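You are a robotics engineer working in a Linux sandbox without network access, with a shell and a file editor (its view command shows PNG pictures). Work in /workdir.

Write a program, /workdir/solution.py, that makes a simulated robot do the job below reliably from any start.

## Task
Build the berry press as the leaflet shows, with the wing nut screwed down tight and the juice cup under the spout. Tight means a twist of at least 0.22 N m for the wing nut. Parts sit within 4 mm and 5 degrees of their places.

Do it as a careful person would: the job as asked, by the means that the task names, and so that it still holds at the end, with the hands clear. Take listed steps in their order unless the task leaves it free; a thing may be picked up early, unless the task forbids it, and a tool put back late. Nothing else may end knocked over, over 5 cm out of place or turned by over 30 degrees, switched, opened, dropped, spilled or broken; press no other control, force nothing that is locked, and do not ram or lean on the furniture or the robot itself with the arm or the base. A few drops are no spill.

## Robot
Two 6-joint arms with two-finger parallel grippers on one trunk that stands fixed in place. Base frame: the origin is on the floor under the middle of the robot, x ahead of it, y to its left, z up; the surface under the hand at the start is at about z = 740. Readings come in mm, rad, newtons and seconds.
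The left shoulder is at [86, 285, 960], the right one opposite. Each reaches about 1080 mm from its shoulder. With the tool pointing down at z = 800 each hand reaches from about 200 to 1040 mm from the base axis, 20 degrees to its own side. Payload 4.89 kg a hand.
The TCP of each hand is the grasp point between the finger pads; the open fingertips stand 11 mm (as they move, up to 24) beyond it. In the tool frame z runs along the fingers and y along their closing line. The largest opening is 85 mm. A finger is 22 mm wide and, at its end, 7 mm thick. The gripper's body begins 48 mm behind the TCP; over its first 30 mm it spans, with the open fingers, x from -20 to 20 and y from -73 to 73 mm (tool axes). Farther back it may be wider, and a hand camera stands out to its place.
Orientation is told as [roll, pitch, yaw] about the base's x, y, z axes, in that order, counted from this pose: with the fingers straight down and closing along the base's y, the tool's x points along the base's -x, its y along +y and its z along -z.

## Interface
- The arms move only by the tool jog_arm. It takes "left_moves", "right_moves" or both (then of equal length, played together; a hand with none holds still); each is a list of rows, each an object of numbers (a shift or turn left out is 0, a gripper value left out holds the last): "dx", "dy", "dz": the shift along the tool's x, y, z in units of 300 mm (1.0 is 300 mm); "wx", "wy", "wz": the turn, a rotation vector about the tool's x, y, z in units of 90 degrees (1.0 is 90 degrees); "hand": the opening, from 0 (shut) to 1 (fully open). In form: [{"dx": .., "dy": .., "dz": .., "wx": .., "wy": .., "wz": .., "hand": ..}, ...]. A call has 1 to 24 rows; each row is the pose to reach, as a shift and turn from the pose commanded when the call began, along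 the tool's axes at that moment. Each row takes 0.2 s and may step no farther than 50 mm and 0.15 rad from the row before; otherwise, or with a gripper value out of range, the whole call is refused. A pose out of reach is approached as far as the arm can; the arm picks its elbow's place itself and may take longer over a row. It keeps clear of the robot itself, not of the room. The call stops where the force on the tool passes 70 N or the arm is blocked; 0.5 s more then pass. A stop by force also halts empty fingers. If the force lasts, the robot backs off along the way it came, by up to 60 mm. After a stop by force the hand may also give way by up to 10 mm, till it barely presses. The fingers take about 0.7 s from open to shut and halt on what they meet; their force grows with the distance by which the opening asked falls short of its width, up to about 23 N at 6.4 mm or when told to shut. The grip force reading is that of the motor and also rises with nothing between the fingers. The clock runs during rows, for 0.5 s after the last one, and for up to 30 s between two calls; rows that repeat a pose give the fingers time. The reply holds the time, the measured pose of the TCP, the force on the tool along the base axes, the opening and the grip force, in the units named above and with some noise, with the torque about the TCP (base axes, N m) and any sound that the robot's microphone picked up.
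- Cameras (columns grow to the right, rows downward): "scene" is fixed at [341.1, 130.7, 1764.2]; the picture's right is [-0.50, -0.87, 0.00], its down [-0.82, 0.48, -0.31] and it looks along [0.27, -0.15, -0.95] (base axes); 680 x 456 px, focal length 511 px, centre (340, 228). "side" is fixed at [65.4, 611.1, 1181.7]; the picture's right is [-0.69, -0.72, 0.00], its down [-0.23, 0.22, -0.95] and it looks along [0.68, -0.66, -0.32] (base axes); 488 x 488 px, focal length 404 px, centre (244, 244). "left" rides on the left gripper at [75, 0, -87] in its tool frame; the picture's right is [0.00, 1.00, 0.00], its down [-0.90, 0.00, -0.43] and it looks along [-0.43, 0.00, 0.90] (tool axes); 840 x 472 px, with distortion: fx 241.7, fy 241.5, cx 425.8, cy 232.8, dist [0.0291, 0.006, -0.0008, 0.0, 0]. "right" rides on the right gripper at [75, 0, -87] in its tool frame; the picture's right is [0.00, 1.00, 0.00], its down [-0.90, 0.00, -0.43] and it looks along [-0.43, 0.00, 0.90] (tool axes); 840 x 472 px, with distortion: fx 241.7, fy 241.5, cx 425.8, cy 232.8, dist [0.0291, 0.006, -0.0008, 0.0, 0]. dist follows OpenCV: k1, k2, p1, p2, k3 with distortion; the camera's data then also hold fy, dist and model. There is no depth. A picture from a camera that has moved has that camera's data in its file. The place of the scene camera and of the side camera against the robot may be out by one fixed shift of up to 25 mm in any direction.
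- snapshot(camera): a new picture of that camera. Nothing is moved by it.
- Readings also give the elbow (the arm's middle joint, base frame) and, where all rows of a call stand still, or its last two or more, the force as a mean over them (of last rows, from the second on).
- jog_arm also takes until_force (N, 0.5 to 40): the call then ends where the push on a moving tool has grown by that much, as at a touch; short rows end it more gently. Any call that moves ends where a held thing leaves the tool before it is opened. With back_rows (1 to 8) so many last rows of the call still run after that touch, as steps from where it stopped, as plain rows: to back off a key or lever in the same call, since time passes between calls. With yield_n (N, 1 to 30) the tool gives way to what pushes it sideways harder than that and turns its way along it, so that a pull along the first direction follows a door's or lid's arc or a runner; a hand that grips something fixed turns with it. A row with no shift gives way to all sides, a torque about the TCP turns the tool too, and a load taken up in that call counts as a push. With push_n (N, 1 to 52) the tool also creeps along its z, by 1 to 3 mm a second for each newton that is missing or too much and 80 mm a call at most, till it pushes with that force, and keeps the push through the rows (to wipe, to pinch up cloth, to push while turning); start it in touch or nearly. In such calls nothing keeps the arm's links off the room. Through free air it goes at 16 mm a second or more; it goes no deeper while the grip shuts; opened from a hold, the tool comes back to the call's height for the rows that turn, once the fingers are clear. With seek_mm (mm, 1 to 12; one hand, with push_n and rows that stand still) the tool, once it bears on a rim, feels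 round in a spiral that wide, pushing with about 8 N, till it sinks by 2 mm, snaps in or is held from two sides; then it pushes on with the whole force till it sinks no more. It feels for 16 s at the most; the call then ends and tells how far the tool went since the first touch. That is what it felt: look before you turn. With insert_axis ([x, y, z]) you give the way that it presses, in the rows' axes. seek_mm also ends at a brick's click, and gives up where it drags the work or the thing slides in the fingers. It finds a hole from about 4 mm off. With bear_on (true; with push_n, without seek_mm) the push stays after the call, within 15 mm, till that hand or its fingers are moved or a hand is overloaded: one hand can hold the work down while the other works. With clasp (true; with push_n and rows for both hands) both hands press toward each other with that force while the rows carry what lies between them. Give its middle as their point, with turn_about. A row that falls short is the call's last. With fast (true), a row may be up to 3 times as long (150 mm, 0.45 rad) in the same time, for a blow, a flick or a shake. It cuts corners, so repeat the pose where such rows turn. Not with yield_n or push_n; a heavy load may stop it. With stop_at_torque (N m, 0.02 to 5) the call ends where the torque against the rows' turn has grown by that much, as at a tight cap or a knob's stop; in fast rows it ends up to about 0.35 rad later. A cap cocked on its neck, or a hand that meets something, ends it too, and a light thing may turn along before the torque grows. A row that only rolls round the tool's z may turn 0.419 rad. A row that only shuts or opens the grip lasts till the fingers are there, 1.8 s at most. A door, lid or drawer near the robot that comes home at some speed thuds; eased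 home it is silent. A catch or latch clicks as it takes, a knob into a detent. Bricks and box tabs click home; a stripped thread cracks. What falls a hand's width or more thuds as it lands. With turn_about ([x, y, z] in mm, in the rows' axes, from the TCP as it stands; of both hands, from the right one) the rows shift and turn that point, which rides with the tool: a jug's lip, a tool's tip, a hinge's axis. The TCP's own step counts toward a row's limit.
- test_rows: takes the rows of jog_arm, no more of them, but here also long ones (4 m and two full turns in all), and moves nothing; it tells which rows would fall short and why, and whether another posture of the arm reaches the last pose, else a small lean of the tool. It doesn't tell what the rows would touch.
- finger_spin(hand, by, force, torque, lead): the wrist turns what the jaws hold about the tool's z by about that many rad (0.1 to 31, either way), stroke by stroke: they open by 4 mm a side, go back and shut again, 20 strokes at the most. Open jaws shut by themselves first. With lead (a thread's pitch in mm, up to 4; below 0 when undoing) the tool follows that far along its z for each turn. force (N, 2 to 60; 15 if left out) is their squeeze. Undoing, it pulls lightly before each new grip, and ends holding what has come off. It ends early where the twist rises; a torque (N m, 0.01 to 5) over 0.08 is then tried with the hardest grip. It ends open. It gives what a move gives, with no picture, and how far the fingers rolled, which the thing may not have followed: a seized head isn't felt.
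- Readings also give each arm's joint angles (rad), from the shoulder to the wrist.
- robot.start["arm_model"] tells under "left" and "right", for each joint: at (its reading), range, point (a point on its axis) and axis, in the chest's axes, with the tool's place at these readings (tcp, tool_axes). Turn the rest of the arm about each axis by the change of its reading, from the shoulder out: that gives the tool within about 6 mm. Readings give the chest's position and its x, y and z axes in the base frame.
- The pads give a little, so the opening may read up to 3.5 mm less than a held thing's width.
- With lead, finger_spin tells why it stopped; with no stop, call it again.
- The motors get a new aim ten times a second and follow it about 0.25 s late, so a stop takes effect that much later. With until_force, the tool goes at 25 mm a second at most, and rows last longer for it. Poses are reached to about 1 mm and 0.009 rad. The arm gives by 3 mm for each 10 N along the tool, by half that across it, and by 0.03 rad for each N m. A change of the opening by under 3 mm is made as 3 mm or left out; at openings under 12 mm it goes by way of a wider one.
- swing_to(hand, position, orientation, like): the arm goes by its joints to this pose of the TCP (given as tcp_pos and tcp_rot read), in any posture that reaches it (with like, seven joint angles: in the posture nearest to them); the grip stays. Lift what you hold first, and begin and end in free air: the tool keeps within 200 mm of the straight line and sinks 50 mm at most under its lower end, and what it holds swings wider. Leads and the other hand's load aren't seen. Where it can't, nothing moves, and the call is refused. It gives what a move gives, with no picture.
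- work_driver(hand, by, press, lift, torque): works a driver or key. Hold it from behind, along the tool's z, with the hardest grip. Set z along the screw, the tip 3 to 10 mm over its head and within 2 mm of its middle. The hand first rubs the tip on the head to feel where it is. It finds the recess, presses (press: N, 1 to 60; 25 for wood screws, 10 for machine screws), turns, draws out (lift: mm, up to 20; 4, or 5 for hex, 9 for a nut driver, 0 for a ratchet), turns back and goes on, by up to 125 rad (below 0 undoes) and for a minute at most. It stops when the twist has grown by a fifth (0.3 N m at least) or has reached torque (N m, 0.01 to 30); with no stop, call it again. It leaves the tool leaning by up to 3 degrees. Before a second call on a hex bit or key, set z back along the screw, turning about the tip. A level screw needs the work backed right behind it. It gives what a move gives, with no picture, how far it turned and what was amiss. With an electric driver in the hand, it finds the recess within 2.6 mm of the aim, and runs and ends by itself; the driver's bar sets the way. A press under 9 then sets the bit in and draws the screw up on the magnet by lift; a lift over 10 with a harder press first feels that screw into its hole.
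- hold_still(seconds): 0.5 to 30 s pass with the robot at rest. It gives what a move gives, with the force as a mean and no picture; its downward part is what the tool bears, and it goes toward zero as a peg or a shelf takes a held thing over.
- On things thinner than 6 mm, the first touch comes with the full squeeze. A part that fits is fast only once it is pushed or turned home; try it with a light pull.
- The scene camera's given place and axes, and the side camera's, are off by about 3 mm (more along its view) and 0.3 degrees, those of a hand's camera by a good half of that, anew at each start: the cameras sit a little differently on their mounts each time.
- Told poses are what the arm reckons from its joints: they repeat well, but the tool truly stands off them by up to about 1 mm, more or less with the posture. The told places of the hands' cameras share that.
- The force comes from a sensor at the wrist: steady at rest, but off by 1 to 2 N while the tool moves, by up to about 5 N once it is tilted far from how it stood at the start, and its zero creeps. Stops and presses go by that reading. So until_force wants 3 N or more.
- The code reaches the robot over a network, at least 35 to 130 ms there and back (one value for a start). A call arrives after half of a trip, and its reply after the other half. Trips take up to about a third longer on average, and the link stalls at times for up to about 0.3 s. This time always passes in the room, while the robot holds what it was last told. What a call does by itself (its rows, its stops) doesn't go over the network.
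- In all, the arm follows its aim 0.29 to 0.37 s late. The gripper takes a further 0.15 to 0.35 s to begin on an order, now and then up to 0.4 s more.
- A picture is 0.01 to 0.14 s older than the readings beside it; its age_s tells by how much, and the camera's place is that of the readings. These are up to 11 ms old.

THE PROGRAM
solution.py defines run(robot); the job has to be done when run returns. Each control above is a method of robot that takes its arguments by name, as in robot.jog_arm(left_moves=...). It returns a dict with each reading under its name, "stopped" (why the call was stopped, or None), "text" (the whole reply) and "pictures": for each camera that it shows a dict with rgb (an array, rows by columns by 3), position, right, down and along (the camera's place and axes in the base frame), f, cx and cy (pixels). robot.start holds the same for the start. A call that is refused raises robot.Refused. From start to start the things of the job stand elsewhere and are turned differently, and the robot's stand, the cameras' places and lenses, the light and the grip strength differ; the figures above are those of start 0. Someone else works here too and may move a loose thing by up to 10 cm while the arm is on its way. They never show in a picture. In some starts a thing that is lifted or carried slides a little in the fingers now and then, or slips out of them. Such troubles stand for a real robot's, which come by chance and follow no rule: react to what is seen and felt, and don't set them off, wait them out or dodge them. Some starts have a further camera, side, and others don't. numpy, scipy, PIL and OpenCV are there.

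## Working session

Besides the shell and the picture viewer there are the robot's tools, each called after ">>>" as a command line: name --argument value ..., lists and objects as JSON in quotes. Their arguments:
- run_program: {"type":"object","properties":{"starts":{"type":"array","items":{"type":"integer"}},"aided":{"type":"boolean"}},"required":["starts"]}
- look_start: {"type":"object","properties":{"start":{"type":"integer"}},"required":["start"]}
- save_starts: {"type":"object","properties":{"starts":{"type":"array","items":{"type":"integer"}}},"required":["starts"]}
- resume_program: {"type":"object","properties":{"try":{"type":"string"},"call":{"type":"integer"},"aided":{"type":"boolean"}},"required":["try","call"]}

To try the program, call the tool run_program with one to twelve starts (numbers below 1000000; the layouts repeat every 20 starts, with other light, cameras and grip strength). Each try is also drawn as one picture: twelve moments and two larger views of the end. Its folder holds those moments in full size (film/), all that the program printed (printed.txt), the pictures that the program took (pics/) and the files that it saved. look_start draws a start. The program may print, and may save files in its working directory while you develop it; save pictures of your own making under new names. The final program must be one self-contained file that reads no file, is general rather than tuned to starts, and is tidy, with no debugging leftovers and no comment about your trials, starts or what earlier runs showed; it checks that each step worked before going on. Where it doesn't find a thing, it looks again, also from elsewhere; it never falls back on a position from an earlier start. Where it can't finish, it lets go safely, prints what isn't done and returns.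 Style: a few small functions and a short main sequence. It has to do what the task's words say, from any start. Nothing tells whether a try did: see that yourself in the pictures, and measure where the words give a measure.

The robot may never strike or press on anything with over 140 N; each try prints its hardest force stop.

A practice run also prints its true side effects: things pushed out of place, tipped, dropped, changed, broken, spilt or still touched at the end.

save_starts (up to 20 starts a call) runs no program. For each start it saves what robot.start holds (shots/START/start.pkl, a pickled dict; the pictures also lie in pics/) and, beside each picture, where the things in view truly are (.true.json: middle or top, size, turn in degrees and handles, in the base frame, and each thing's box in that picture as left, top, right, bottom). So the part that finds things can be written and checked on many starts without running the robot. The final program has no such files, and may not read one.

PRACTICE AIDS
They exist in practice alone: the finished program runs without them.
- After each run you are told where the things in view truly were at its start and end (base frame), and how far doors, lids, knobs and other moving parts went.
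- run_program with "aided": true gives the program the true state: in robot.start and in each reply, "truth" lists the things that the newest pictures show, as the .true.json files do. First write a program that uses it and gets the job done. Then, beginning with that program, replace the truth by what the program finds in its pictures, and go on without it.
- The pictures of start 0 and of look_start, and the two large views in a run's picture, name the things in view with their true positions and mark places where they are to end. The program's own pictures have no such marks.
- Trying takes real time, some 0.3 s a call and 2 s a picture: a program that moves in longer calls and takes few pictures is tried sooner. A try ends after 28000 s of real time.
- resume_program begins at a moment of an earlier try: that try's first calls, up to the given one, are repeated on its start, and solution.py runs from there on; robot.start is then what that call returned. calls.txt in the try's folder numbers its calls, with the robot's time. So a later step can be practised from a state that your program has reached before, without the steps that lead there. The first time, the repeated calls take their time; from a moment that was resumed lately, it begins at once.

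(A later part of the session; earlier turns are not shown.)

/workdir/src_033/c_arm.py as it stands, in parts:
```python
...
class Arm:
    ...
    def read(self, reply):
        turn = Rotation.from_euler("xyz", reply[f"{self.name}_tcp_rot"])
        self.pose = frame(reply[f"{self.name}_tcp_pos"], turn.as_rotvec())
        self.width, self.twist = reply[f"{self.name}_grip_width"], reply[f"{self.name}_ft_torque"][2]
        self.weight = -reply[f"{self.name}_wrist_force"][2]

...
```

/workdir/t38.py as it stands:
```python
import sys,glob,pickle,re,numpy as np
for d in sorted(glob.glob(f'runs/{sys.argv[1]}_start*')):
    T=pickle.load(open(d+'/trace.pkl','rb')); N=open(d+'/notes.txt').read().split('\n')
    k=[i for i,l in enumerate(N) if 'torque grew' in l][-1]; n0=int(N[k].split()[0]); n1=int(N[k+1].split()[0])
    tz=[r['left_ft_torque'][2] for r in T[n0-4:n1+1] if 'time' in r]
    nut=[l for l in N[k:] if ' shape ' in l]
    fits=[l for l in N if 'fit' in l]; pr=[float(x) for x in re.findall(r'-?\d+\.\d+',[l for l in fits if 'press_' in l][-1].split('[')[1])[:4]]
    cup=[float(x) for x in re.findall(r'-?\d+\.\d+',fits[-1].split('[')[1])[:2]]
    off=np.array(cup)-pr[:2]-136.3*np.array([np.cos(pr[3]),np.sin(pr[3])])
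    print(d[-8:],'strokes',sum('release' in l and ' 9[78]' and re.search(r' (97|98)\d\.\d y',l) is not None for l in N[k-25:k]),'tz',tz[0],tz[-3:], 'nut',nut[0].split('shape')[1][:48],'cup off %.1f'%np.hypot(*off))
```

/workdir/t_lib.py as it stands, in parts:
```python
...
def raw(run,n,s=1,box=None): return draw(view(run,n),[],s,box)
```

>>> run_program --starts '[152,143,147,148,149,150,151,153,154,155,156,157]'

```text
start 152: the program ran to its end; ended at 1018 s after 547 calls; force stops 0; side effects: none; picture: runs/033_start152/film.png
truly, at the start (base frame, mm): press base middle [860.0, 70.0, 858.0], turned -77.0 degrees; stave middle [782.0, 409.0, 807.0], turned -89.0 degrees; stave middle [783.0, 364.0, 807.0], turned -89.0 degrees; stave middle [784.0, 319.0, 807.0], turned -89.0 degrees; stave middle [786.0, 274.0, 807.0], turned -89.0 degrees; stave middle [857.0, 411.0, 807.0], turned -89.0 degrees; stave middle [858.0, 366.0, 807.0], turned -89.0 degrees; stave middle [859.0, 321.0, 807.0], turned -89.0 degrees; stave middle [861.0, 276.0, 807.0], turned -89.0 degrees; stave middle [932.0, 413.0, 807.0], turned -89.0 degrees; stave middle [933.0, 368.0, 807.0], turned -89.0 degrees; stave middle [934.0, 323.0, 807.0], turned -89.0 degrees; stave middle [935.0, 278.0, 807.0], turned -89.0 degrees; hoop middle [934.0, -180.0, 761.0], turned -90.0 degrees; pressing board middle [797.0, -162.0, 769.0], turned -90.0 degrees; spacer block middle [977.0, -302.0, 766.0], turned -90.0 degrees
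truly, at the end (base frame, mm): press base middle [860.0, 71.0, 858.0], turned -77.0 degrees; stave middle [890.0, 66.0, 857.0], turned -46.0 degrees; stave middle [797.0, 95.0, 857.0], turned -167.0 degrees; stave middle [892.0, 145.0, 857.0], turned -137.0 degrees; stave middle [839.0, 162.0, 857.0], turned -77.0 degrees; stave middle [835.0, 54.0, 857.0], turned -108.0 degrees; stave middle [905.0, 91.0, 857.0], turned -17.0 degrees; stave middle [798.0, 124.0, 857.0], turned -17.0 degrees; stave middle [868.0, 160.0, 857.0], turned -107.0 degrees; stave middle [864.0, 53.0, 857.0], turned -77.0 degrees; stave middle [810.0, 69.0, 857.0], turned -138.0 degrees; stave middle [906.0, 120.0, 857.0], turned -167.0 degrees; stave middle [814.0, 148.0, 857.0], turned -47.0 degrees; hoop middle [852.0, 108.0, 905.0], turned -70.0 degrees; pressing board middle [851.0, 108.0, 841.0], turned -73.0 degrees; spacer block middle [850.0, 107.0, 900.0], turned -57.0 degrees
545 Trouble: the spacer is no longer where it was seen
1018 The press is built.
sim 1017.8 real 1923

start 143: the program ran to its end; ended at 971 s after 520 calls; force stops 0; side effects: none; picture: runs/033_start143/film.png
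truly, at the start (base frame, mm): press base middle [620.0, 89.0, 858.0], turned -90.0 degrees; stave middle [537.0, 408.0, 807.0], turned -90.0 degrees; stave middle [537.0, 362.0, 807.0], turned -90.0 degrees; stave middle [537.0, 317.0, 807.0], turned -90.0 degrees; stave middle [537.0, 272.0, 807.0], turned -90.0 degrees; stave middle [612.0, 408.0, 807.0], turned -90.0 degrees; stave middle [612.0, 362.0, 807.0], turned -90.0 degrees; stave middle [612.0, 317.0, 807.0], turned -90.0 degrees; stave middle [612.0, 272.0, 807.0], turned -90.0 degrees; stave middle [687.0, 408.0, 807.0], turned -90.0 degrees; stave middle [687.0, 362.0, 807.0], turned -90.0 degrees; stave middle [687.0, 317.0, 807.0], turned -90.0 degrees; stave middle [687.0, 272.0, 807.0], turned -90.0 degrees; hoop middle [697.0, -180.0, 761.0], turned -74.0 degrees; pressing board middle [547.0, -162.0, 769.0], turned -90.0 degrees; spacer block middle [742.0, -326.0, 766.0], turned -70.0 degrees
truly, at the end (base frame, mm): press base middle [620.0, 89.0, 858.0], turned -90.0 degrees; stave middle [647.0, 79.0, 857.0], turned -60.0 degrees; stave middle [564.0, 127.0, 857.0], turned 0.0 degrees; stave middle [668.0, 154.0, 857.0], turned -150.0 degrees; stave middle [620.0, 182.0, 857.0], turned -90.0 degrees; stave middle [592.0, 79.0, 857.0], turned -120.0 degrees; stave middle [668.0, 99.0, 857.0], turned -30.0 degrees; stave middle [571.0, 155.0, 857.0], turned -30.0 degrees; stave middle [648.0, 175.0, 857.0], turned -120.0 degrees; stave middle [620.0, 71.0, 857.0], turned -90.0 degrees; stave middle [572.0, 99.0, 857.0], turned -150.0 degrees; stave middle [676.0, 127.0, 857.0], turned -1.0 degrees; stave middle [592.0, 175.0, 857.0], turned -60.0 degrees; hoop middle [620.0, 126.0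, 906.0], turned -45.0 degrees; pressing board middle [620.0, 127.0, 841.0], turned -76.0 degrees; spacer block middle [619.0, 127.0, 872.0], turned -38.0 degrees
906 Trouble: the cup is no longer where it was seen
971 The press is built.
sim 970.8 real 1794

start 147: the program ran to its end; ended at 1219 s after 660 calls; force stops 0; side effects: none; picture: runs/033_start147/film.png
truly, at the start (base frame, mm): press base middle [771.0, 73.0, 858.0], turned -94.0 degrees; stave middle [698.0, 406.0, 807.0], turned -90.0 degrees; stave middle [698.0, 361.0, 807.0], turned -90.0 degrees; stave middle [698.0, 316.0, 807.0], turned -90.0 degrees; stave middle [697.0, 271.0, 807.0], turned -90.0 degrees; stave middle [773.0, 406.0, 807.0], turned -90.0 degrees; stave middle [773.0, 361.0, 807.0], turned -90.0 degrees; stave middle [773.0, 316.0, 807.0], turned -90.0 degrees; stave middle [772.0, 271.0, 807.0], turned -90.0 degrees; stave middle [848.0, 406.0, 807.0], turned -90.0 degrees; stave middle [848.0, 361.0, 807.0], turned -90.0 degrees; stave middle [848.0, 316.0, 807.0], turned -90.0 degrees; stave middle [847.0, 271.0, 807.0], turned -90.0 degrees; hoop middle [963.0, -234.0, 757.0], turned -177.0 degrees; pressing board middle [697.0, -162.0, 769.0], turned -90.0 degrees; spacer block middle [715.0, -285.0, 766.0], turned 37.0 degrees
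truly, at the end (base frame, mm): press base middle [771.0, 73.0, 858.0], turned -94.0 degrees; stave middle [798.0, 60.0, 857.0], turned -64.0 degrees; stave middle [718.0, 114.0, 857.0], turned -4.0 degrees; stave middle [824.0, 135.0, 857.0], turned -154.0 degrees; stave middle [777.0, 166.0, 857.0], turned -94.0 degrees; stave middle [743.0, 64.0, 857.0], turned -125.0 degrees; stave middle [820.0, 79.0, 857.0], turned -34.0 degrees; stave middle [727.0, 141.0, 857.0], turned -34.0 degrees; stave middle [805.0, 156.0, 857.0], turned -124.0 degrees; stave middle [770.0, 54.0, 857.0], turned -94.0 degrees; stave middle [724.0, 85.0, 857.0], turned -154.0 degrees; stave middle [830.0, 106.0, 857.0], turned -4.0 degrees; stave middle [749.0, 160.0, 857.0], turned -64.0 degrees; hoop middle [775.0, 111.0, 906.0], turned -142.0 degrees; pressing board middle [772.0, 110.0, 841.0], turned -68.0 degrees; spacer block middle [773.0, 110.0, 872.0], turned 64.0 degrees
510 Trouble: the spacer is no longer where it was seen
946 Trouble: the cup is no longer where it was seen
972 Trouble: the cup is no longer where it was seen
1012 Trouble: the part slipped out of the fingers
1044 Trouble: the cup has moved
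1075 Trouble: the cup has moved
1128 Trouble: the cup met something on its way in
1175 Trouble: the cup has moved
1206 Trouble: the cup is no longer where it was seen
1219 Not done: juice cup
sim 1219.0 real 2200

start 148: the program ran to its end; ended at 963 s after 526 calls; force stops 0; side effects: none; picture: runs/033_start148/film.png
truly, at the start (base frame, mm): press base middle [717.0, 79.0, 858.0], turned -77.0 degrees; stave middle [639.0, 409.0, 807.0], turned -88.0 degrees; stave middle [641.0, 364.0, 807.0], turned -88.0 degrees; stave middle [642.0, 319.0, 807.0], turned -88.0 degrees; stave middle [643.0, 274.0, 807.0], turned -88.0 degrees; stave middle [714.0, 411.0, 807.0], turned -88.0 degrees; stave middle [716.0, 366.0, 807.0], turned -88.0 degrees; stave middle [717.0, 321.0, 807.0], turned -88.0 degrees; stave middle [718.0, 276.0, 807.0], turned -88.0 degrees; stave middle [789.0, 413.0, 807.0], turned -88.0 degrees; stave middle [791.0, 368.0, 807.0], turned -88.0 degrees; stave middle [792.0, 324.0, 807.0], turned -88.0 degrees; stave middle [793.0, 279.0, 807.0], turned -88.0 degrees; hoop middle [784.0, -180.0, 761.0], turned -90.0 degrees; pressing board middle [647.0, -162.0, 769.0], turned -90.0 degrees; spacer block middle [764.0, -390.0, 754.0], turned -17.0 degrees
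truly, at the end (base frame, mm): press base middle [717.0, 79.0, 858.0], turned -77.0 degrees; stave middle [747.0, 74.0, 857.0], turned -48.0 degrees; stave middle [654.0, 103.0, 857.0], turned -168.0 degrees; stave middle [750.0, 153.0, 857.0], turned -137.0 degrees; stave middle [696.0, 170.0, 857.0], turned -77.0 degrees; stave middle [692.0, 62.0, 857.0], turned -107.0 degrees; stave middle [762.0, 99.0, 857.0], turned -17.0 degrees; stave middle [655.0, 132.0, 857.0], turned -17.0 degrees; stave middle [725.0, 169.0, 857.0], turned -107.0 degrees; stave middle [721.0, 61.0, 857.0], turned -78.0 degrees; stave middle [668.0, 77.0, 857.0], turned -138.0 degrees; stave middle [763.0, 128.0, 857.0], turned -168.0 degrees; stave middle [671.0, 156.0, 857.0], turned -47.0 degrees; hoop middle [708.0, 117.0, 905.0], turned -65.0 degrees; pressing board middle [709.0, 116.0, 841.0], turned -80.0 degrees; spacer block middle [709.0, 115.0, 872.0], turned 0.0 degrees
963 The press is built.
sim 962.9 real 1799

start 149: the program ran to its end; ended at 1232 s after 651 calls; force stops 0; side effects: none; picture: runs/033_start149/film.png
truly, at the start (base frame, mm): press base middle [784.0, 122.0, 858.0], turned -97.0 degrees; stave middle [737.0, 458.0, 807.0], turned -90.0 degrees; stave middle [737.0, 413.0, 807.0], turned -90.0 degrees; stave middle [737.0, 368.0, 807.0], turned -90.0 degrees; stave middle [737.0, 323.0, 807.0], turned -90.0 degrees; stave middle [812.0, 458.0, 807.0], turned -90.0 degrees; stave middle [812.0, 413.0, 807.0], turned -90.0 degrees; stave middle [812.0, 368.0, 807.0], turned -90.0 degrees; stave middle [812.0, 323.0, 807.0], turned -90.0 degrees; stave middle [887.0, 458.0, 807.0], turned -90.0 degrees; stave middle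 [887.0, 413.0, 807.0], turned -90.0 degrees; stave middle [887.0, 368.0, 807.0], turned -90.0 degrees; stave middle [887.0, 323.0, 807.0], turned -90.0 degrees; hoop middle [884.0, -130.0, 761.0], turned -90.0 degrees; pressing board middle [747.0, -112.0, 769.0], turned -90.0 degrees; spacer block middle [907.0, -324.0, 754.0], turned 152.0 degrees
truly, at the end (base frame, mm): press base middle [784.0, 122.0, 858.0], turned -97.0 degrees; stave middle [810.0, 108.0, 857.0], turned -67.0 degrees; stave middle [732.0, 166.0, 857.0], turned -6.0 degrees; stave middle [840.0, 181.0, 857.0], turned -157.0 degrees; stave middle [795.0, 215.0, 857.0], turned -97.0 degrees; stave middle [754.0, 115.0, 857.0], turned -127.0 degrees; stave middle [833.0, 126.0, 857.0], turned -37.0 degrees; stave middle [744.0, 193.0, 857.0], turned -38.0 degrees; stave middle [822.0, 204.0, 857.0], turned -128.0 degrees; stave middle [782.0, 104.0, 857.0], turned -98.0 degrees; stave middle [737.0, 137.0, 857.0], turned -157.0 degrees; stave middle [843.0, 152.0, 857.0], turned -7.0 degrees; stave middle [766.0, 211.0, 857.0], turned -67.0 degrees; hoop middle [788.0, 160.0, 905.0], turned -67.0 degrees; pressing board middle [787.0, 160.0, 841.0], turned -81.0 degrees; spacer block middle [787.0, 160.0, 900.0], turned -125.0 degrees
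242 Trouble: the part slipped out of the fingers
420 Trouble: the part slipped out of the fingers
1232 The press is built.
sim 1231.7 real 2277

start 150: the program ran to its end; ended at 969 s after 529 calls; force stops 0; side effects: none; picture: runs/033_start150/film.png
truly, at the start (base frame, mm): press base middle [606.0, 114.0, 858.0], turned -81.0 degrees; stave middle [547.0, 464.0, 807.0], turned -92.0 degrees; stave middle [546.0, 419.0, 807.0], turned -92.0 degrees; stave middle [544.0, 374.0, 807.0], turned -92.0 degrees; stave middle [543.0, 329.0, 807.0], turned -92.0 degrees; stave middle [622.0, 462.0, 807.0], turned -92.0 degrees; stave middle [621.0, 417.0, 807.0], turned -92.0 degrees; stave middle [619.0, 372.0, 807.0], turned -92.0 degrees; stave middle [618.0, 327.0, 807.0], turned -92.0 degrees; stave middle [697.0, 459.0, 807.0], turned -92.0 degrees; stave middle [696.0, 414.0, 807.0], turned -92.0 degrees; stave middle [694.0, 369.0, 807.0], turned -92.0 degrees; stave middle [693.0, 324.0, 807.0], turned -92.0 degrees; hoop middle [711.0, -123.0, 761.0], turned -173.0 degrees; pressing board middle [547.0, -112.0, 769.0], turned -90.0 degrees; spacer block middle [754.0, -248.0, 766.0], turned 141.0 degrees
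truly, at the end (base frame, mm): press base middle [606.0, 114.0, 858.0], turned -81.0 degrees; stave middle [635.0, 107.0, 857.0], turned -51.0 degrees; stave middle [545.0, 142.0, 857.0], turned -171.0 degrees; stave middle [643.0, 186.0, 857.0], turned -141.0 degrees; stave middle [591.0, 206.0, 857.0], turned -81.0 degrees; stave middle [580.0, 98.0, 857.0], turned -111.0 degrees; stave middle [652.0, 131.0, 857.0], turned -21.0 degrees; stave middle [548.0, 170.0, 857.0], turned -21.0 degrees; stave middle [619.0, 203.0, 857.0], turned -111.0 degrees; stave middle [609.0, 96.0, 857.0], turned -81.0 degrees; stave middle [556.0, 115.0, 857.0], turned -141.0 degrees; stave middle [655.0, 160.0, 857.0], turned -172.0 degrees; stave middle [564.0, 194.0, 857.0], turned -51.0 degrees; hoop middle [599.0, 151.0, 905.0], turned -156.0 degrees; pressing board middle [601.0, 151.0, 841.0], turned -73.0 degrees; spacer block middle [599.0, 151.0, 872.0], turned 173.0 degrees
74 Trouble: the pressing board is no longer where it was seen
969 The press is built.
sim 968.9 real 1861

start 151: the program ran to its end; ended at 958 s after 509 calls; force stops 0; side effects: none; picture: runs/033_start151/film.png
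truly, at the start (base frame, mm): press base middle [674.0, 182.0, 858.0], turned -86.0 degrees; stave middle [637.0, 508.0, 807.0], turned -90.0 degrees; stave middle [637.0, 463.0, 807.0], turned -90.0 degrees; stave middle [637.0, 418.0, 807.0], turned -90.0 degrees; stave middle [637.0, 373.0, 807.0], turned -90.0 degrees; stave middle [712.0, 508.0, 807.0], turned -90.0 degrees; stave middle [712.0, 463.0, 807.0], turned -90.0 degrees; stave middle [712.0, 418.0, 807.0], turned -90.0 degrees; stave middle [712.0, 373.0, 807.0], turned -90.0 degrees; stave middle [787.0, 508.0, 807.0], turned -90.0 degrees; stave middle [787.0, 463.0, 807.0], turned -90.0 degrees; stave middle [787.0, 418.0, 807.0], turned -90.0 degrees; stave middle [787.0, 373.0, 807.0], turned -90.0 degrees; hoop middle [784.0, -80.0, 761.0], turned -90.0 degrees; pressing board middle [647.0, -62.0, 769.0], turned -90.0 degrees; spacer block middle [564.0, -159.0, 766.0], turned -87.0 degrees
truly, at the end (base frame, mm): press base middle [674.0, 182.0, 858.0], turned -86.0 degrees; stave middle [702.0, 173.0, 857.0], turned -56.0 degrees; stave middle [616.0, 215.0, 857.0], turned -176.0 degrees; stave middle [718.0, 250.0, 857.0], turned -146.0 degrees; stave middle [668.0, 274.0, 857.0], turned -86.0 degrees; stave middle [647.0, 169.0, 857.0], turned -116.0 degrees; stave middle [722.0, 194.0, 857.0], turned -26.0 degrees; stave middle [621.0, 244.0, 857.0], turned -26.0 degrees; stave middle [696.0, 269.0, 857.0], turned -116.0 degrees; stave middle [675.0, 163.0, 857.0], turned -86.0 degrees; stave middle [625.0, 188.0, 857.0], turned -146.0 degrees; stave middle [728.0, 223.0, 857.0], turned -176.0 degrees; stave middle [641.0, 265.0, 857.0], turned -56.0 degrees; hoop middle [672.0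, 219.0, 906.0], turned -74.0 degrees; pressing board middle [671.0, 219.0, 841.0], turned -73.0 degrees; spacer block middle [671.0, 219.0, 928.0], turned -70.0 degrees
958 The press is built.
sim 958.1 real 1784

start 153: the program ran to its end; ended at 970 s after 529 calls; force stops 0; side effects: none; picture: runs/033_start153/film.png
truly, at the start (base frame, mm): press base middle [741.0, 32.0, 858.0], turned -82.0 degrees; stave middle [687.0, 358.0, 807.0], turned -90.0 degrees; stave middle [687.0, 312.0, 807.0], turned -90.0 degrees; stave middle [687.0, 268.0, 807.0], turned -90.0 degrees; stave middle [687.0, 223.0, 807.0], turned -90.0 degrees; stave middle [762.0, 358.0, 807.0], turned -90.0 degrees; stave middle [762.0, 312.0, 807.0], turned -90.0 degrees; stave middle [762.0, 268.0, 807.0], turned -90.0 degrees; stave middle [762.0, 223.0, 807.0], turned -90.0 degrees; stave middle [837.0, 358.0, 807.0], turned -90.0 degrees; stave middle [837.0, 312.0, 807.0], turned -90.0 degrees; stave middle [837.0, 268.0, 807.0], turned -90.0 degrees; stave middle [837.0, 223.0, 807.0], turned -90.0 degrees; hoop middle [834.0, -230.0, 761.0], turned -90.0 degrees; pressing board middle [697.0, -212.0, 769.0], turned -90.0 degrees; spacer block middle [903.0, -386.0, 766.0], turned 57.0 degrees
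truly, at the end (base frame, mm): press base middle [741.0, 32.0, 858.0], turned -82.0 degrees; stave middle [769.0, 26.0, 857.0], turned -52.0 degrees; stave middle [680.0, 61.0, 857.0], turned -172.0 degrees; stave middle [780.0, 103.0, 857.0], turned -142.0 degrees; stave middle [728.0, 124.0, 857.0], turned -82.0 degrees; stave middle [715.0, 17.0, 857.0], turned -113.0 degrees; stave middle [787.0, 48.0, 857.0], turned -22.0 degrees; stave middle [684.0, 90.0, 857.0], turned -22.0 degrees; stave middle [757.0, 121.0, 857.0], turned -113.0 degrees; stave middle [743.0, 13.0, 857.0], turned -82.0 degrees; stave middle [691.0, 35.0, 857.0], turned -144.0 degrees; stave middle [791.0, 77.0, 857.0], turned -172.0 degrees; stave middle [701.0, 113.0, 857.0], turned -53.0 degrees; hoop middle [735.0, 69.0, 906.0], turned -70.0 degrees; pressing board middle [737.0, 68.0, 841.0], turned -69.0 degrees; spacer block middle [736.0, 68.0, 928.0], turned 93.0 degrees
465 Trouble: the hoop is no longer where it was seen
970 The press is built.
sim 969.7 real 1778

start 154: the program ran to its end; ended at 943 s after 528 calls; force stops 0; side effects: none; picture: runs/033_start154/film.png
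truly, at the start (base frame, mm): press base middle [639.0, 53.0, 858.0], turned -89.0 degrees; stave middle [587.0, 408.0, 807.0], turned -90.0 degrees; stave middle [587.0, 362.0, 807.0], turned -90.0 degrees; stave middle [587.0, 317.0, 807.0], turned -90.0 degrees; stave middle [587.0, 272.0, 807.0], turned -90.0 degrees; stave middle [662.0, 408.0, 807.0], turned -90.0 degrees; stave middle [662.0, 362.0, 807.0], turned -90.0 degrees; stave middle [662.0, 317.0, 807.0], turned -90.0 degrees; stave middle [662.0, 272.0, 807.0], turned -90.0 degrees; stave middle [737.0, 408.0, 807.0], turned -90.0 degrees; stave middle [737.0, 362.0, 807.0], turned -90.0 degrees; stave middle [737.0, 317.0, 807.0], turned -90.0 degrees; stave middle [737.0, 272.0, 807.0], turned -90.0 degrees; hoop middle [758.0, -172.0, 761.0], turned 85.0 degrees; pressing board middle [597.0, -162.0, 769.0], turned -90.0 degrees; spacer block middle [806.0, -330.0, 766.0], turned -179.0 degrees
truly, at the end (base frame, mm): press base middle [639.0, 53.0, 858.0], turned -89.0 degrees; stave middle [667.0, 43.0, 857.0], turned -59.0 degrees; stave middle [583.0, 90.0, 857.0], turned -179.0 degrees; stave middle [686.0, 120.0, 857.0], turned -149.0 degrees; stave middle [637.0, 147.0, 857.0], turned -89.0 degrees; stave middle [611.0, 42.0, 857.0], turned -119.0 degrees; stave middle [687.0, 64.0, 857.0], turned -29.0 degrees; stave middle [589.0, 118.0, 857.0], turned -29.0 degrees; stave middle [665.0, 140.0, 857.0], turned -119.0 degrees; stave middle [639.0, 35.0, 857.0], turned -89.0 degrees; stave middle [590.0, 62.0, 857.0], turned -150.0 degrees; stave middle [694.0, 92.0, 857.0], turned -179.0 degrees; stave middle [610.0, 138.0, 857.0], turned -59.0 degrees; hoop middle [639.0, 91.0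, 905.0], turned 110.0 degrees; pressing board middle [638.0, 91.0, 841.0], turned -84.0 degrees; spacer block middle [637.0, 91.0, 928.0], turned -138.0 degrees
538 Trouble: the part slipped out of the fingers
943 The press is built.
sim 943.4 real 1733

start 155: the program ran to its end; ended at 1155 s after 601 calls; force stops 0; side effects: none; picture: runs/033_start155/film.png
truly, at the start (base frame, mm): press base middle [827.0, 145.0, 858.0], turned -92.0 degrees; stave middle [737.0, 458.0, 807.0], turned -90.0 degrees; stave middle [737.0, 413.0, 807.0], turned -90.0 degrees; stave middle [737.0, 368.0, 807.0], turned -90.0 degrees; stave middle [737.0, 323.0, 807.0], turned -90.0 degrees; stave middle [812.0, 458.0, 807.0], turned -90.0 degrees; stave middle [812.0, 413.0, 807.0], turned -90.0 degrees; stave middle [812.0, 368.0, 807.0], turned -90.0 degrees; stave middle [812.0, 323.0, 807.0], turned -90.0 degrees; stave middle [887.0, 458.0, 807.0], turned -90.0 degrees; stave middle [887.0, 413.0, 807.0], turned -90.0 degrees; stave middle [887.0, 368.0, 807.0], turned -90.0 degrees; stave middle [887.0, 323.0, 807.0], turned -90.0 degrees; hoop middle [889.0, -141.0, 761.0], turned -90.0 degrees; pressing board middle [747.0, -112.0, 769.0], turned -90.0 degrees; spacer block middle [695.0, -312.0, 760.0], turned 131.0 degrees
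truly, at the end (base frame, mm): press base middle [827.0, 145.0, 858.0], turned -92.0 degrees; stave middle [855.0, 133.0, 857.0], turned -62.0 degrees; stave middle [773.0, 184.0, 857.0], turned -2.0 degrees; stave middle [877.0, 209.0, 857.0], turned -153.0 degrees; stave middle [830.0, 238.0, 857.0], turned -92.0 degrees; stave middle [799.0, 134.0, 857.0], turned -122.0 degrees; stave middle [876.0, 152.0, 857.0], turned -32.0 degrees; stave middle [781.0, 212.0, 857.0], turned -31.0 degrees; stave middle [857.0, 229.0, 857.0], turned -122.0 degrees; stave middle [826.0, 127.0, 857.0], turned -92.0 degrees; stave middle [779.0, 156.0, 857.0], turned -152.0 degrees; stave middle [884.0, 180.0, 857.0], turned -2.0 degrees; stave middle [802.0, 231.0, 857.0], turned -62.0 degrees; hoop middle [828.0, 182.0, 906.0], turned -109.0 degrees; pressing board middle [828.0, 181.0, 841.0], turned -63.0 degrees; spacer block middle [828.0, 182.0, 900.0], turned 70.0 degrees
87 Trouble: the pressing board is no longer where it was seen
878 Trouble: the press is not seen where it was
878 Trouble: the press has been moved
1155 The press is built.
sim 1154.6 real 2122

start 156: the program ran to its end; ended at 906 s after 515 calls; force stops 0; side effects: none; picture: runs/033_start156/film.png
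truly, at the start (base frame, mm): press base middle [648.0, 128.0, 858.0], turned -87.0 degrees; stave middle [537.0, 458.0, 807.0], turned -90.0 degrees; stave middle [537.0, 413.0, 807.0], turned -90.0 degrees; stave middle [537.0, 368.0, 807.0], turned -90.0 degrees; stave middle [537.0, 323.0, 807.0], turned -90.0 degrees; stave middle [612.0, 458.0, 807.0], turned -90.0 degrees; stave middle [612.0, 413.0, 807.0], turned -90.0 degrees; stave middle [612.0, 368.0, 807.0], turned -90.0 degrees; stave middle [612.0, 323.0, 807.0], turned -90.0 degrees; stave middle [687.0, 458.0, 807.0], turned -90.0 degrees; stave middle [687.0, 413.0, 807.0], turned -90.0 degrees; stave middle [687.0, 368.0, 807.0], turned -90.0 degrees; stave middle [687.0, 323.0, 807.0], turned -90.0 degrees; hoop middle [703.0, -124.0, 761.0], turned 12.0 degrees; pressing board middle [547.0, -112.0, 769.0], turned -90.0 degrees; spacer block middle [701.0, -349.0, 754.0], turned -48.0 degrees
truly, at the end (base frame, mm): press base middle [649.0, 128.0, 858.0], turned -87.0 degrees; stave middle [677.0, 118.0, 857.0], turned -57.0 degrees; stave middle [591.0, 162.0, 857.0], turned -177.0 degrees; stave middle [693.0, 196.0, 857.0], turned -147.0 degrees; stave middle [644.0, 221.0, 857.0], turned -87.0 degrees; stave middle [621.0, 115.0, 857.0], turned -116.0 degrees; stave middle [696.0, 140.0, 857.0], turned -27.0 degrees; stave middle [597.0, 190.0, 857.0], turned -27.0 degrees; stave middle [672.0, 215.0, 857.0], turned -117.0 degrees; stave middle [649.0, 109.0, 857.0], turned -87.0 degrees; stave middle [599.0, 135.0, 857.0], turned -147.0 degrees; stave middle [703.0, 168.0, 857.0], turned -177.0 degrees; stave middle [617.0, 212.0, 857.0], turned -57.0 degrees; hoop middle [647.0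, 165.0, 905.0], turned 27.0 degrees; pressing board middle [646.0, 164.0, 841.0], turned -75.0 degrees; spacer block middle [648.0, 165.0, 900.0], turned 0.0 degrees
906 The press is built.
sim 905.6 real 1665

start 157: the program ran to its end; ended at 1007 s after 593 calls; force stops 0; side effects: none; picture: runs/033_start157/film.png
truly, at the start (base frame, mm): press base middle [793.0, 135.0, 858.0], turned -89.0 degrees; stave middle [687.0, 458.0, 807.0], turned -90.0 degrees; stave middle [687.0, 413.0, 807.0], turned -90.0 degrees; stave middle [687.0, 368.0, 807.0], turned -90.0 degrees; stave middle [687.0, 323.0, 807.0], turned -90.0 degrees; stave middle [762.0, 458.0, 807.0], turned -90.0 degrees; stave middle [762.0, 413.0, 807.0], turned -90.0 degrees; stave middle [762.0, 368.0, 807.0], turned -90.0 degrees; stave middle [762.0, 323.0, 807.0], turned -90.0 degrees; stave middle [837.0, 458.0, 807.0], turned -90.0 degrees; stave middle [837.0, 413.0, 807.0], turned -90.0 degrees; stave middle [837.0, 368.0, 807.0], turned -90.0 degrees; stave middle [837.0, 323.0, 807.0], turned -90.0 degrees; hoop middle [862.0, -130.0, 761.0], turned 87.0 degrees; pressing board middle [706.0, -114.0, 769.0], turned -91.0 degrees; spacer block middle [907.0, -287.0, 766.0], turned 147.0 degrees
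truly, at the end (base frame, mm): press base middle [793.0, 135.0, 858.0], turned -89.0 degrees; stave middle [821.0, 126.0, 857.0], turned -59.0 degrees; stave middle [737.0, 171.0, 857.0], turned -179.0 degrees; stave middle [840.0, 202.0, 857.0], turned -149.0 degrees; stave middle [791.0, 229.0, 857.0], turned -89.0 degrees; stave middle [765.0, 124.0, 857.0], turned -119.0 degrees; stave middle [841.0, 146.0, 857.0], turned -29.0 degrees; stave middle [744.0, 200.0, 857.0], turned -29.0 degrees; stave middle [819.0, 222.0, 857.0], turned -119.0 degrees; stave middle [794.0, 117.0, 857.0], turned -89.0 degrees; stave middle [745.0, 144.0, 857.0], turned -149.0 degrees; stave middle [848.0, 174.0, 857.0], turned -179.0 degrees; stave middle [764.0, 221.0, 857.0], turned -59.0 degrees; hoop middle [790.0, 173.0, 906.0], turned 111.0 degrees; pressing board middle [791.0, 173.0, 841.0], turned -85.0 degrees; spacer block middle [793.0, 173.0, 872.0], turned -178.0 degrees
1007 The press is built.
sim 1007.2 real 1922
```

```bash
cd /workdir; awk '$1>=505' runs/033_start147/notes.txt | cut -c1-175; python3 t38.py 033
```

```text
 505  939.4   parts v505 cup[627.7 -376.7 748.4 y0.050 t-0.315,-0.277] 0.91
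 507  945.5   PRINT Trouble: the cup is no longer where it was seen
 511  954.0   fit v511 press_ 0.72 OK [773.7 109.1 740.0 y-1.640 t0.000,0.000]
 511  954.0   fit v511 shape 0.24 NO [758.7 -34.2 745.0 y-1.641 t0.000,0.000]
 515  959.8   parts v515 cup[615.5 -365.9 740.0 y0.001 t0.000,0.000] 0.71
 519  966.6   parts v519 cup[627.7 -375.7 748.0 y0.044 t-0.293,-0.273] 0.91
 521  972.4   PRINT Trouble: the cup is no longer where it was seen
 525  980.8   fit v525 press_ 0.72 OK [774.1 109.3 740.0 y-1.644 t0.000,0.000]
 525  980.8   fit v525 shape 0.25 NO [758.6 -34.6 745.0 y-1.632 t0.000,0.000]
 529  986.7   parts v529 cup[617.2 -352.9 740.6 y0.001 t0.363,-0.068] 0.73
 533  993.6   parts v533 cup[617.3 -351.2 747.4 y0.000 t0.346,-0.003] 0.92
 535  999.0   again (v533 v535) [616.2 -353.3 747.8 y0.001 t0.296,0.023] 0.75 
 538 1003.7   again (v538) [616.5 -354.0 748.3 y0.001 t0.296,0.019] 0.66 
 539 1006.2   take [613.5 -365.4 782.5 y0.168 t0.357,-0.255] w 52.7 load [-6.5 0.6 -36.3 y-0.272 t0.003,0.280]
 541 1012.3   ! right [760.9, -69.9, 845.2] F [-0.3, 0.0, 0.4] w 41.5 stopped in row 16 (right hand): the held thing left the tool; the comm
 541 1012.3   PRINT Trouble: the part slipped out of the fingers
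 545 1019.2   fit v545 press_ 0.54 OK [774.9 111.3 740.0 y-1.645 t0.000,0.000]
 545 1019.2   fit v545 shape 0.17 NO [759.5 -25.3 745.0 y-1.650 t0.000,0.000]
 549 1025.1   parts v549 cup[766.0 -73.8 740.0 y-0.001 t0.000,0.000] 0.85
 554 1033.6   parts v554 cup[764.2 -77.9 740.0 y0.000 t0.000,0.000] 0.96 spac[997.8 12.8 756.9 y-0.066 t0.368,-0.276] 0.79
 557 1039.9   again (v554 v557) [764.4 -78.0 740.0 y0.001 t0.000,0.000] 0.52 
 560 1044.3   again (v560) [762.9 -70.1 746.3 y-0.000 t0.224,0.008] 0.63 
 560 1044.3   PRINT Trouble: the cup has moved
 564 1051.1   fit v564 press_ 0.64 OK [774.3 111.7 740.0 y-1.643 t0.000,0.000]
 564 1051.1   fit v564 shape 0.26 NO [756.5 -26.4 745.0 y-1.679 t0.000,0.000]
 568 1057.0   parts v568 cup[764.3 -77.2 745.0 y0.000 t0.000,0.000] 0.85
 573 1065.3   parts v573 cup[764.2 -77.8 740.0 y-0.000 t0.000,0.000] 0.96 spac[998.0 12.9 757.1 y-0.067 t0.371,-0.284] 0.73
 575 1070.6   again (v573 v575) [764.7 -77.9 740.0 y-0.000 t0.000,0.000] 0.54 
 578 1074.8   again (v578) [763.8 -70.1 746.1 y0.000 t0.222,-0.002] 0.61 
 578 1074.8   PRINT Trouble: the cup has moved
 582 1081.7   fit v582 press_ 0.66 OK [774.2 112.0 740.0 y-1.641 t0.000,0.000]
 582 1081.7   fit v582 shape 0.25 NO [755.9 -30.3 745.0 y-1.658 t0.000,0.000]
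 586 1087.5   parts v586 cup[766.2 -73.7 740.0 y-0.001 t0.000,0.000] 0.85
 591 1096.0   parts v591 cup[764.1 -77.8 740.0 y0.000 t0.000,0.000] 0.96 spac[999.9 9.7 751.4 y-0.053 t0.160,-0.223] 0.73
 594 1102.4   again (v591 v594) [764.3 -77.7 740.0 y0.001 t0.000,0.000] 0.49 
 597 1106.7   again (v597) [768.8 -78.1 740.0 y0.001 t0.000,0.000] 0.56 
 598 1109.1   take [761.6 -78.8 776.4 y0.523 t0.149,-0.241] w 53.0 load [-7.4 -0.7 -35.7 y-0.542 t-0.009,0.283]
 602 1115.4   fit v602 shape 0.35 NO [760.2 -66.8 871.6 y0.574 t-0.117,0.075]
 602 1115.4   fit v602 press_ 0.77 OK [773.5 110.0 740.0 y-1.641 t0.000,0.000]
 602 1115.4   load [-7.4 0.0 -35.7 y-0.542 t-0.009,0.283] [761.0 -63.3 870.9 y0.575 t0.002,0.004] 
 609 1125.9   ! right [762.5, -38.3, 785.2] F [0.2, -1.6, 1.4] w 53.0 stopped in row 3 (right hand): the force on the tool changed by as muc
 610 1127.5   PRINT Trouble: the cup met something on its way in
 615 1140.5   ! right [761.9, -78.9, 776.7] F [-0.1, 0.1, 2.0] w 53.0 stopped in row 11 (right hand): the force on the tool changed by as mu
 616 1141.9   release [761.9 -78.9 776.7 y0.520 t0.149,-0.236]
 621 1150.0   fit v621 press_ 0.61 OK [774.1 111.2 740.0 y-1.643 t0.000,0.000]
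 621 1150.0   fit v621 shape 0.31 NO [757.4 -30.5 745.0 y-1.631 t0.000,0.000]
 625 1155.8   parts v625 cup[764.3 -84.6 752.0 y0.001 t0.000,0.000] 0.83
 630 1164.2   parts v630 cup[766.1 -79.7 740.0 y0.008 t0.000,0.000] 0.96 spac[998.2 13.2 755.6 y-0.062 t0.356,-0.263] 0.75
 633 1170.7   again (v630 v633) [766.0 -80.0 740.0 y0.009 t0.000,0.000] 0.48 
 636 1175.0   again (v636) [771.8 -80.2 740.0 y0.000 t0.000,0.000] 0.57 
 636 1175.0   PRINT Trouble: the cup has moved
 640 1181.9   fit v640 press_ 0.65 OK [774.0 111.6 740.0 y-1.641 t0.000,0.000]
 640 1181.9   fit v640 shape 0.28 NO [757.1 -29.6 745.0 y-1.610 t0.000,0.000]
 644 1187.8   parts v644 cup[766.8 -69.2 739.5 y0.014 t0.162,0.044] 0.87
 649 1196.5   parts v649 cup[766.4 -79.7 740.0 y0.000 t0.000,0.000] 0.95 spac[996.2 13.0 757.3 y0.004 t0.384,-0.238] 0.77
 651 1201.8   again (v649 v651) [766.9 -79.5 740.0 y0.000 t0.000,0.000] 0.54 
 654 1206.1   PRINT Trouble: the cup is no longer where it was seen
 658 1212.9   fit v658 press_ 0.63 OK [773.8 111.8 740.0 y-1.642 t0.000,0.000]
 658 1212.9   fit v658 shape 0.29 NO [755.5 -30.3 745.0 y-1.624 t0.000,0.000]
 658 1212.9 ======== False
 660 1219.0 PRINT Not done: juice cup
start143 strokes 13 tz 0.03 [0.38, 0.03, 0.0] nut  0.51 OK [621.1 126.1 955.3 y0.333 t0.009,-0.027 cup off 0.9
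start147 strokes 12 tz 0.0 [0.36, 0.0, 0.0] nut  0.64 OK [773.3 109.1 952.3 y-0.057 t-0.003,0.00 cup off 10.6
start148 strokes 13 tz 0.0 [0.31, 0.0, -0.03] nut  0.63 OK [707.5 115.8 955.4 y0.270 t0.008,-0.020 cup off 0.3
start149 strokes 12 tz 0.0 [0.34, -0.02, -0.02] nut  0.55 OK [789.7 161.9 951.7 y0.239 t0.008,0.019] cup off 2.1
start150 strokes 13 tz -0.01 [0.32, -0.01, 0.0] nut  0.68 OK [600.6 150.6 955.7 y0.390 t0.018,-0.030 cup off 0.6
start151 strokes 12 tz -0.01 [0.45, -0.01, -0.02] nut  0.62 OK [672.8 218.9 954.4 y0.314 t0.019,-0.036 cup off 0.5
start152 strokes 12 tz 0.0 [0.31, -0.02, -0.02] nut  0.68 OK [852.1 108.1 954.5 y0.171 t0.003,-0.007 cup off 1.2
start153 strokes 12 tz 0.01 [0.34, 0.01, 0.0] nut  0.54 OK [736.4 68.8 950.9 y0.171 t0.012,-0.020] cup off 1.0
start154 strokes 13 tz 0.01 [0.35, 0.01, 0.02] nut  0.60 OK [638.9 90.5 953.8 y0.292 t0.002,0.017] cup off 1.0
start155 strokes 12 tz -0.01 [0.32, -0.02, -0.02] nut  0.37 NO [829.3 180.1 950.8 y-0.099 t0.003,-0.00 cup off 0.3
start156 strokes 12 tz -0.04 [0.3, -0.03, -0.04] nut  0.72 OK [646.1 163.6 955.4 y0.118 t0.005,-0.030 cup off 0.5
start157 strokes 12 tz 0.0 [0.33, 0.0, -0.01] nut  0.34 NO [790.8 172.1 951.3 y-0.272 t-0.002,-0.0 cup off 0.7
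```

```bash
cd /workdir; grep -B8 -A8 "press is not seen" runs/033_start155/notes.txt | cut -c1-170
```

```text
 448  858.9   ! right [825.4, 178.8, 1002.6] F [-1.4, -0.5, -0.6] w 24.8 stopped in row 3 (right hand): the force on the tool changed by as muc
 451  863.1   fed [828.7 182.1 963.9 y0.661 t0.005,0.005]
 452  865.0   release [823.2 178.5 990.8 y0.659 t0.267,-0.381]
 455  868.1   fit v455 press_ 0.55 OK [830.2 180.9 740.0 y-1.699 t0.000,0.000]
 455  868.1   fit v455 shape 0.36 NO [830.0 181.2 959.2 y0.748 t-0.018,0.023]
 458  873.1   fit v458 press_ 0.65 OK [829.9 180.9 740.0 y-1.705 t0.000,0.000]
 458  873.1   fit v458 shape 0.32 NO [829.6 180.6 960.1 y0.526 t-0.001,0.010]
 460  877.9   fit v460 press_ 0.39 NO [830.1 179.9 740.0 y-1.711 t0.000,0.000]
 460  877.9   PRINT Trouble: the press is not seen where it was
 460  877.9   PRINT Trouble: the press has been moved
 476  908.6   mounts [-1.1 1.6 -0.7 y0.009 t0.003,0.006] [0.4 1.9 -2.3 y0.006 t0.004,-0.002] [829.3 180.6 740.0 y-1.610 t0.000,0.000]
 478  911.4   fit v478 press_ 0.90 OK [829.1 180.7 740.0 y-1.609 t0.000,0.000]
 478  911.4   fit v478 shape 0.61 OK [829.9 180.1 961.3 y0.363 t-0.006,-0.015]
 478  911.4 ======== True
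 478  911.4 > achieve   
 479  911.4   fit v479 press_ 0.91 OK [829.1 180.7 740.0 y-1.610 t0.000,0.000]
 486  925.7   release [827.8 181.9 980.3 y-1.864 t0.000,-0.002]
```

```bash
cd /workdir; grep " press_ " runs/033_start155/notes.txt | awk '$1>230' | cut -c1-90; cat > t48.py <<'EOF'
exec(open('t_lib.py').read())
run='033_start147'
ims=[raw(run,n,2,(270,80,570,380)) for n in (505,507,533,554,557,560)]
cv2.imwrite('v/o.png',np.vstack([np.hstack(ims[:3]),np.hstack(ims[3:])]))
EOF
python3 t48.py
```

```text
 231  431.6   fit v231 press_ 0.92 OK [828.9 181.3 740.0 y-1.607 t0.000,0.000]
 241  450.0   fit v241 press_ 0.92 OK [829.3 180.7 740.0 y-1.603 t0.000,0.000]
 247  458.8   fit v247 press_ 0.86 OK [828.9 180.9 740.0 y-1.607 t0.000,0.000]
 257  477.8   fit v257 press_ 0.90 OK [829.0 181.1 740.0 y-1.608 t0.000,0.000]
 262  485.4   fit v262 press_ 0.90 OK [829.0 181.4 740.0 y-1.609 t0.000,0.000]
 302  575.7   fit v302 press_ 0.93 OK [829.2 181.0 740.0 y-1.609 t0.000,0.000]
 308  584.9   fit v308 press_ 0.83 OK [829.3 180.9 740.0 y-1.610 t0.000,0.000]
 326  625.8   fit v326 press_ 0.60 OK [830.1 180.8 740.0 y-1.637 t0.000,0.000]
 332  636.7   fit v332 press_ 0.57 OK [830.2 180.5 740.0 y-1.636 t0.000,0.000]
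 350  676.5   fit v350 press_ 0.59 OK [830.2 180.4 740.0 y-1.637 t0.000,0.000]
 357  689.0   fit v357 press_ 0.59 OK [830.4 180.8 740.0 y-1.639 t0.000,0.000]
 359  692.3   fit v359 press_ 0.62 OK [829.7 180.7 740.0 y-1.679 t0.000,0.000]
 377  733.2   fit v377 press_ 0.64 OK [830.1 180.8 740.0 y-1.694 t0.000,0.000]
 383  743.7   fit v383 press_ 0.56 OK [830.4 180.8 740.0 y-1.695 t0.000,0.000]
 401  782.2   fit v401 press_ 0.54 OK [830.6 181.2 740.0 y-1.699 t0.000,0.000]
 419  807.0   fit v419 press_ 0.55 OK [830.5 181.1 740.0 y-1.700 t0.000,0.000]
 437  843.9   fit v437 press_ 0.59 OK [830.3 180.8 740.0 y-1.698 t0.000,0.000]
 455  868.1   fit v455 press_ 0.55 OK [830.2 180.9 740.0 y-1.699 t0.000,0.000]
 458  873.1   fit v458 press_ 0.65 OK [829.9 180.9 740.0 y-1.705 t0.000,0.000]
 460  877.9   fit v460 press_ 0.39 NO [830.1 179.9 740.0 y-1.711 t0.000,0.000]
 478  911.4   fit v478 press_ 0.90 OK [829.1 180.7 740.0 y-1.609 t0.000,0.000]
 479  911.4   fit v479 press_ 0.91 OK [829.1 180.7 740.0 y-1.610 t0.000,0.000]
 565 1085.7   fit v565 press_ 0.92 OK [829.2 180.6 740.0 y-1.612 t0.000,0.000]
 567 1089.2   fit v567 press_ 0.93 OK [829.2 180.9 740.0 y-1.612 t0.000,0.000]
 569 1093.9   fit v569 press_ 0.94 OK [829.3 180.6 740.0 y-1.604 t0.000,0.000]
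 586 1128.6   fit v586 press_ 0.84 OK [828.8 180.6 740.0 y-1.615 t0.000,0.000]
 599 1147.9   fit v599 press_ 0.78 OK [829.2 180.8 740.0 y-1.617 t0.000,0.000]
```

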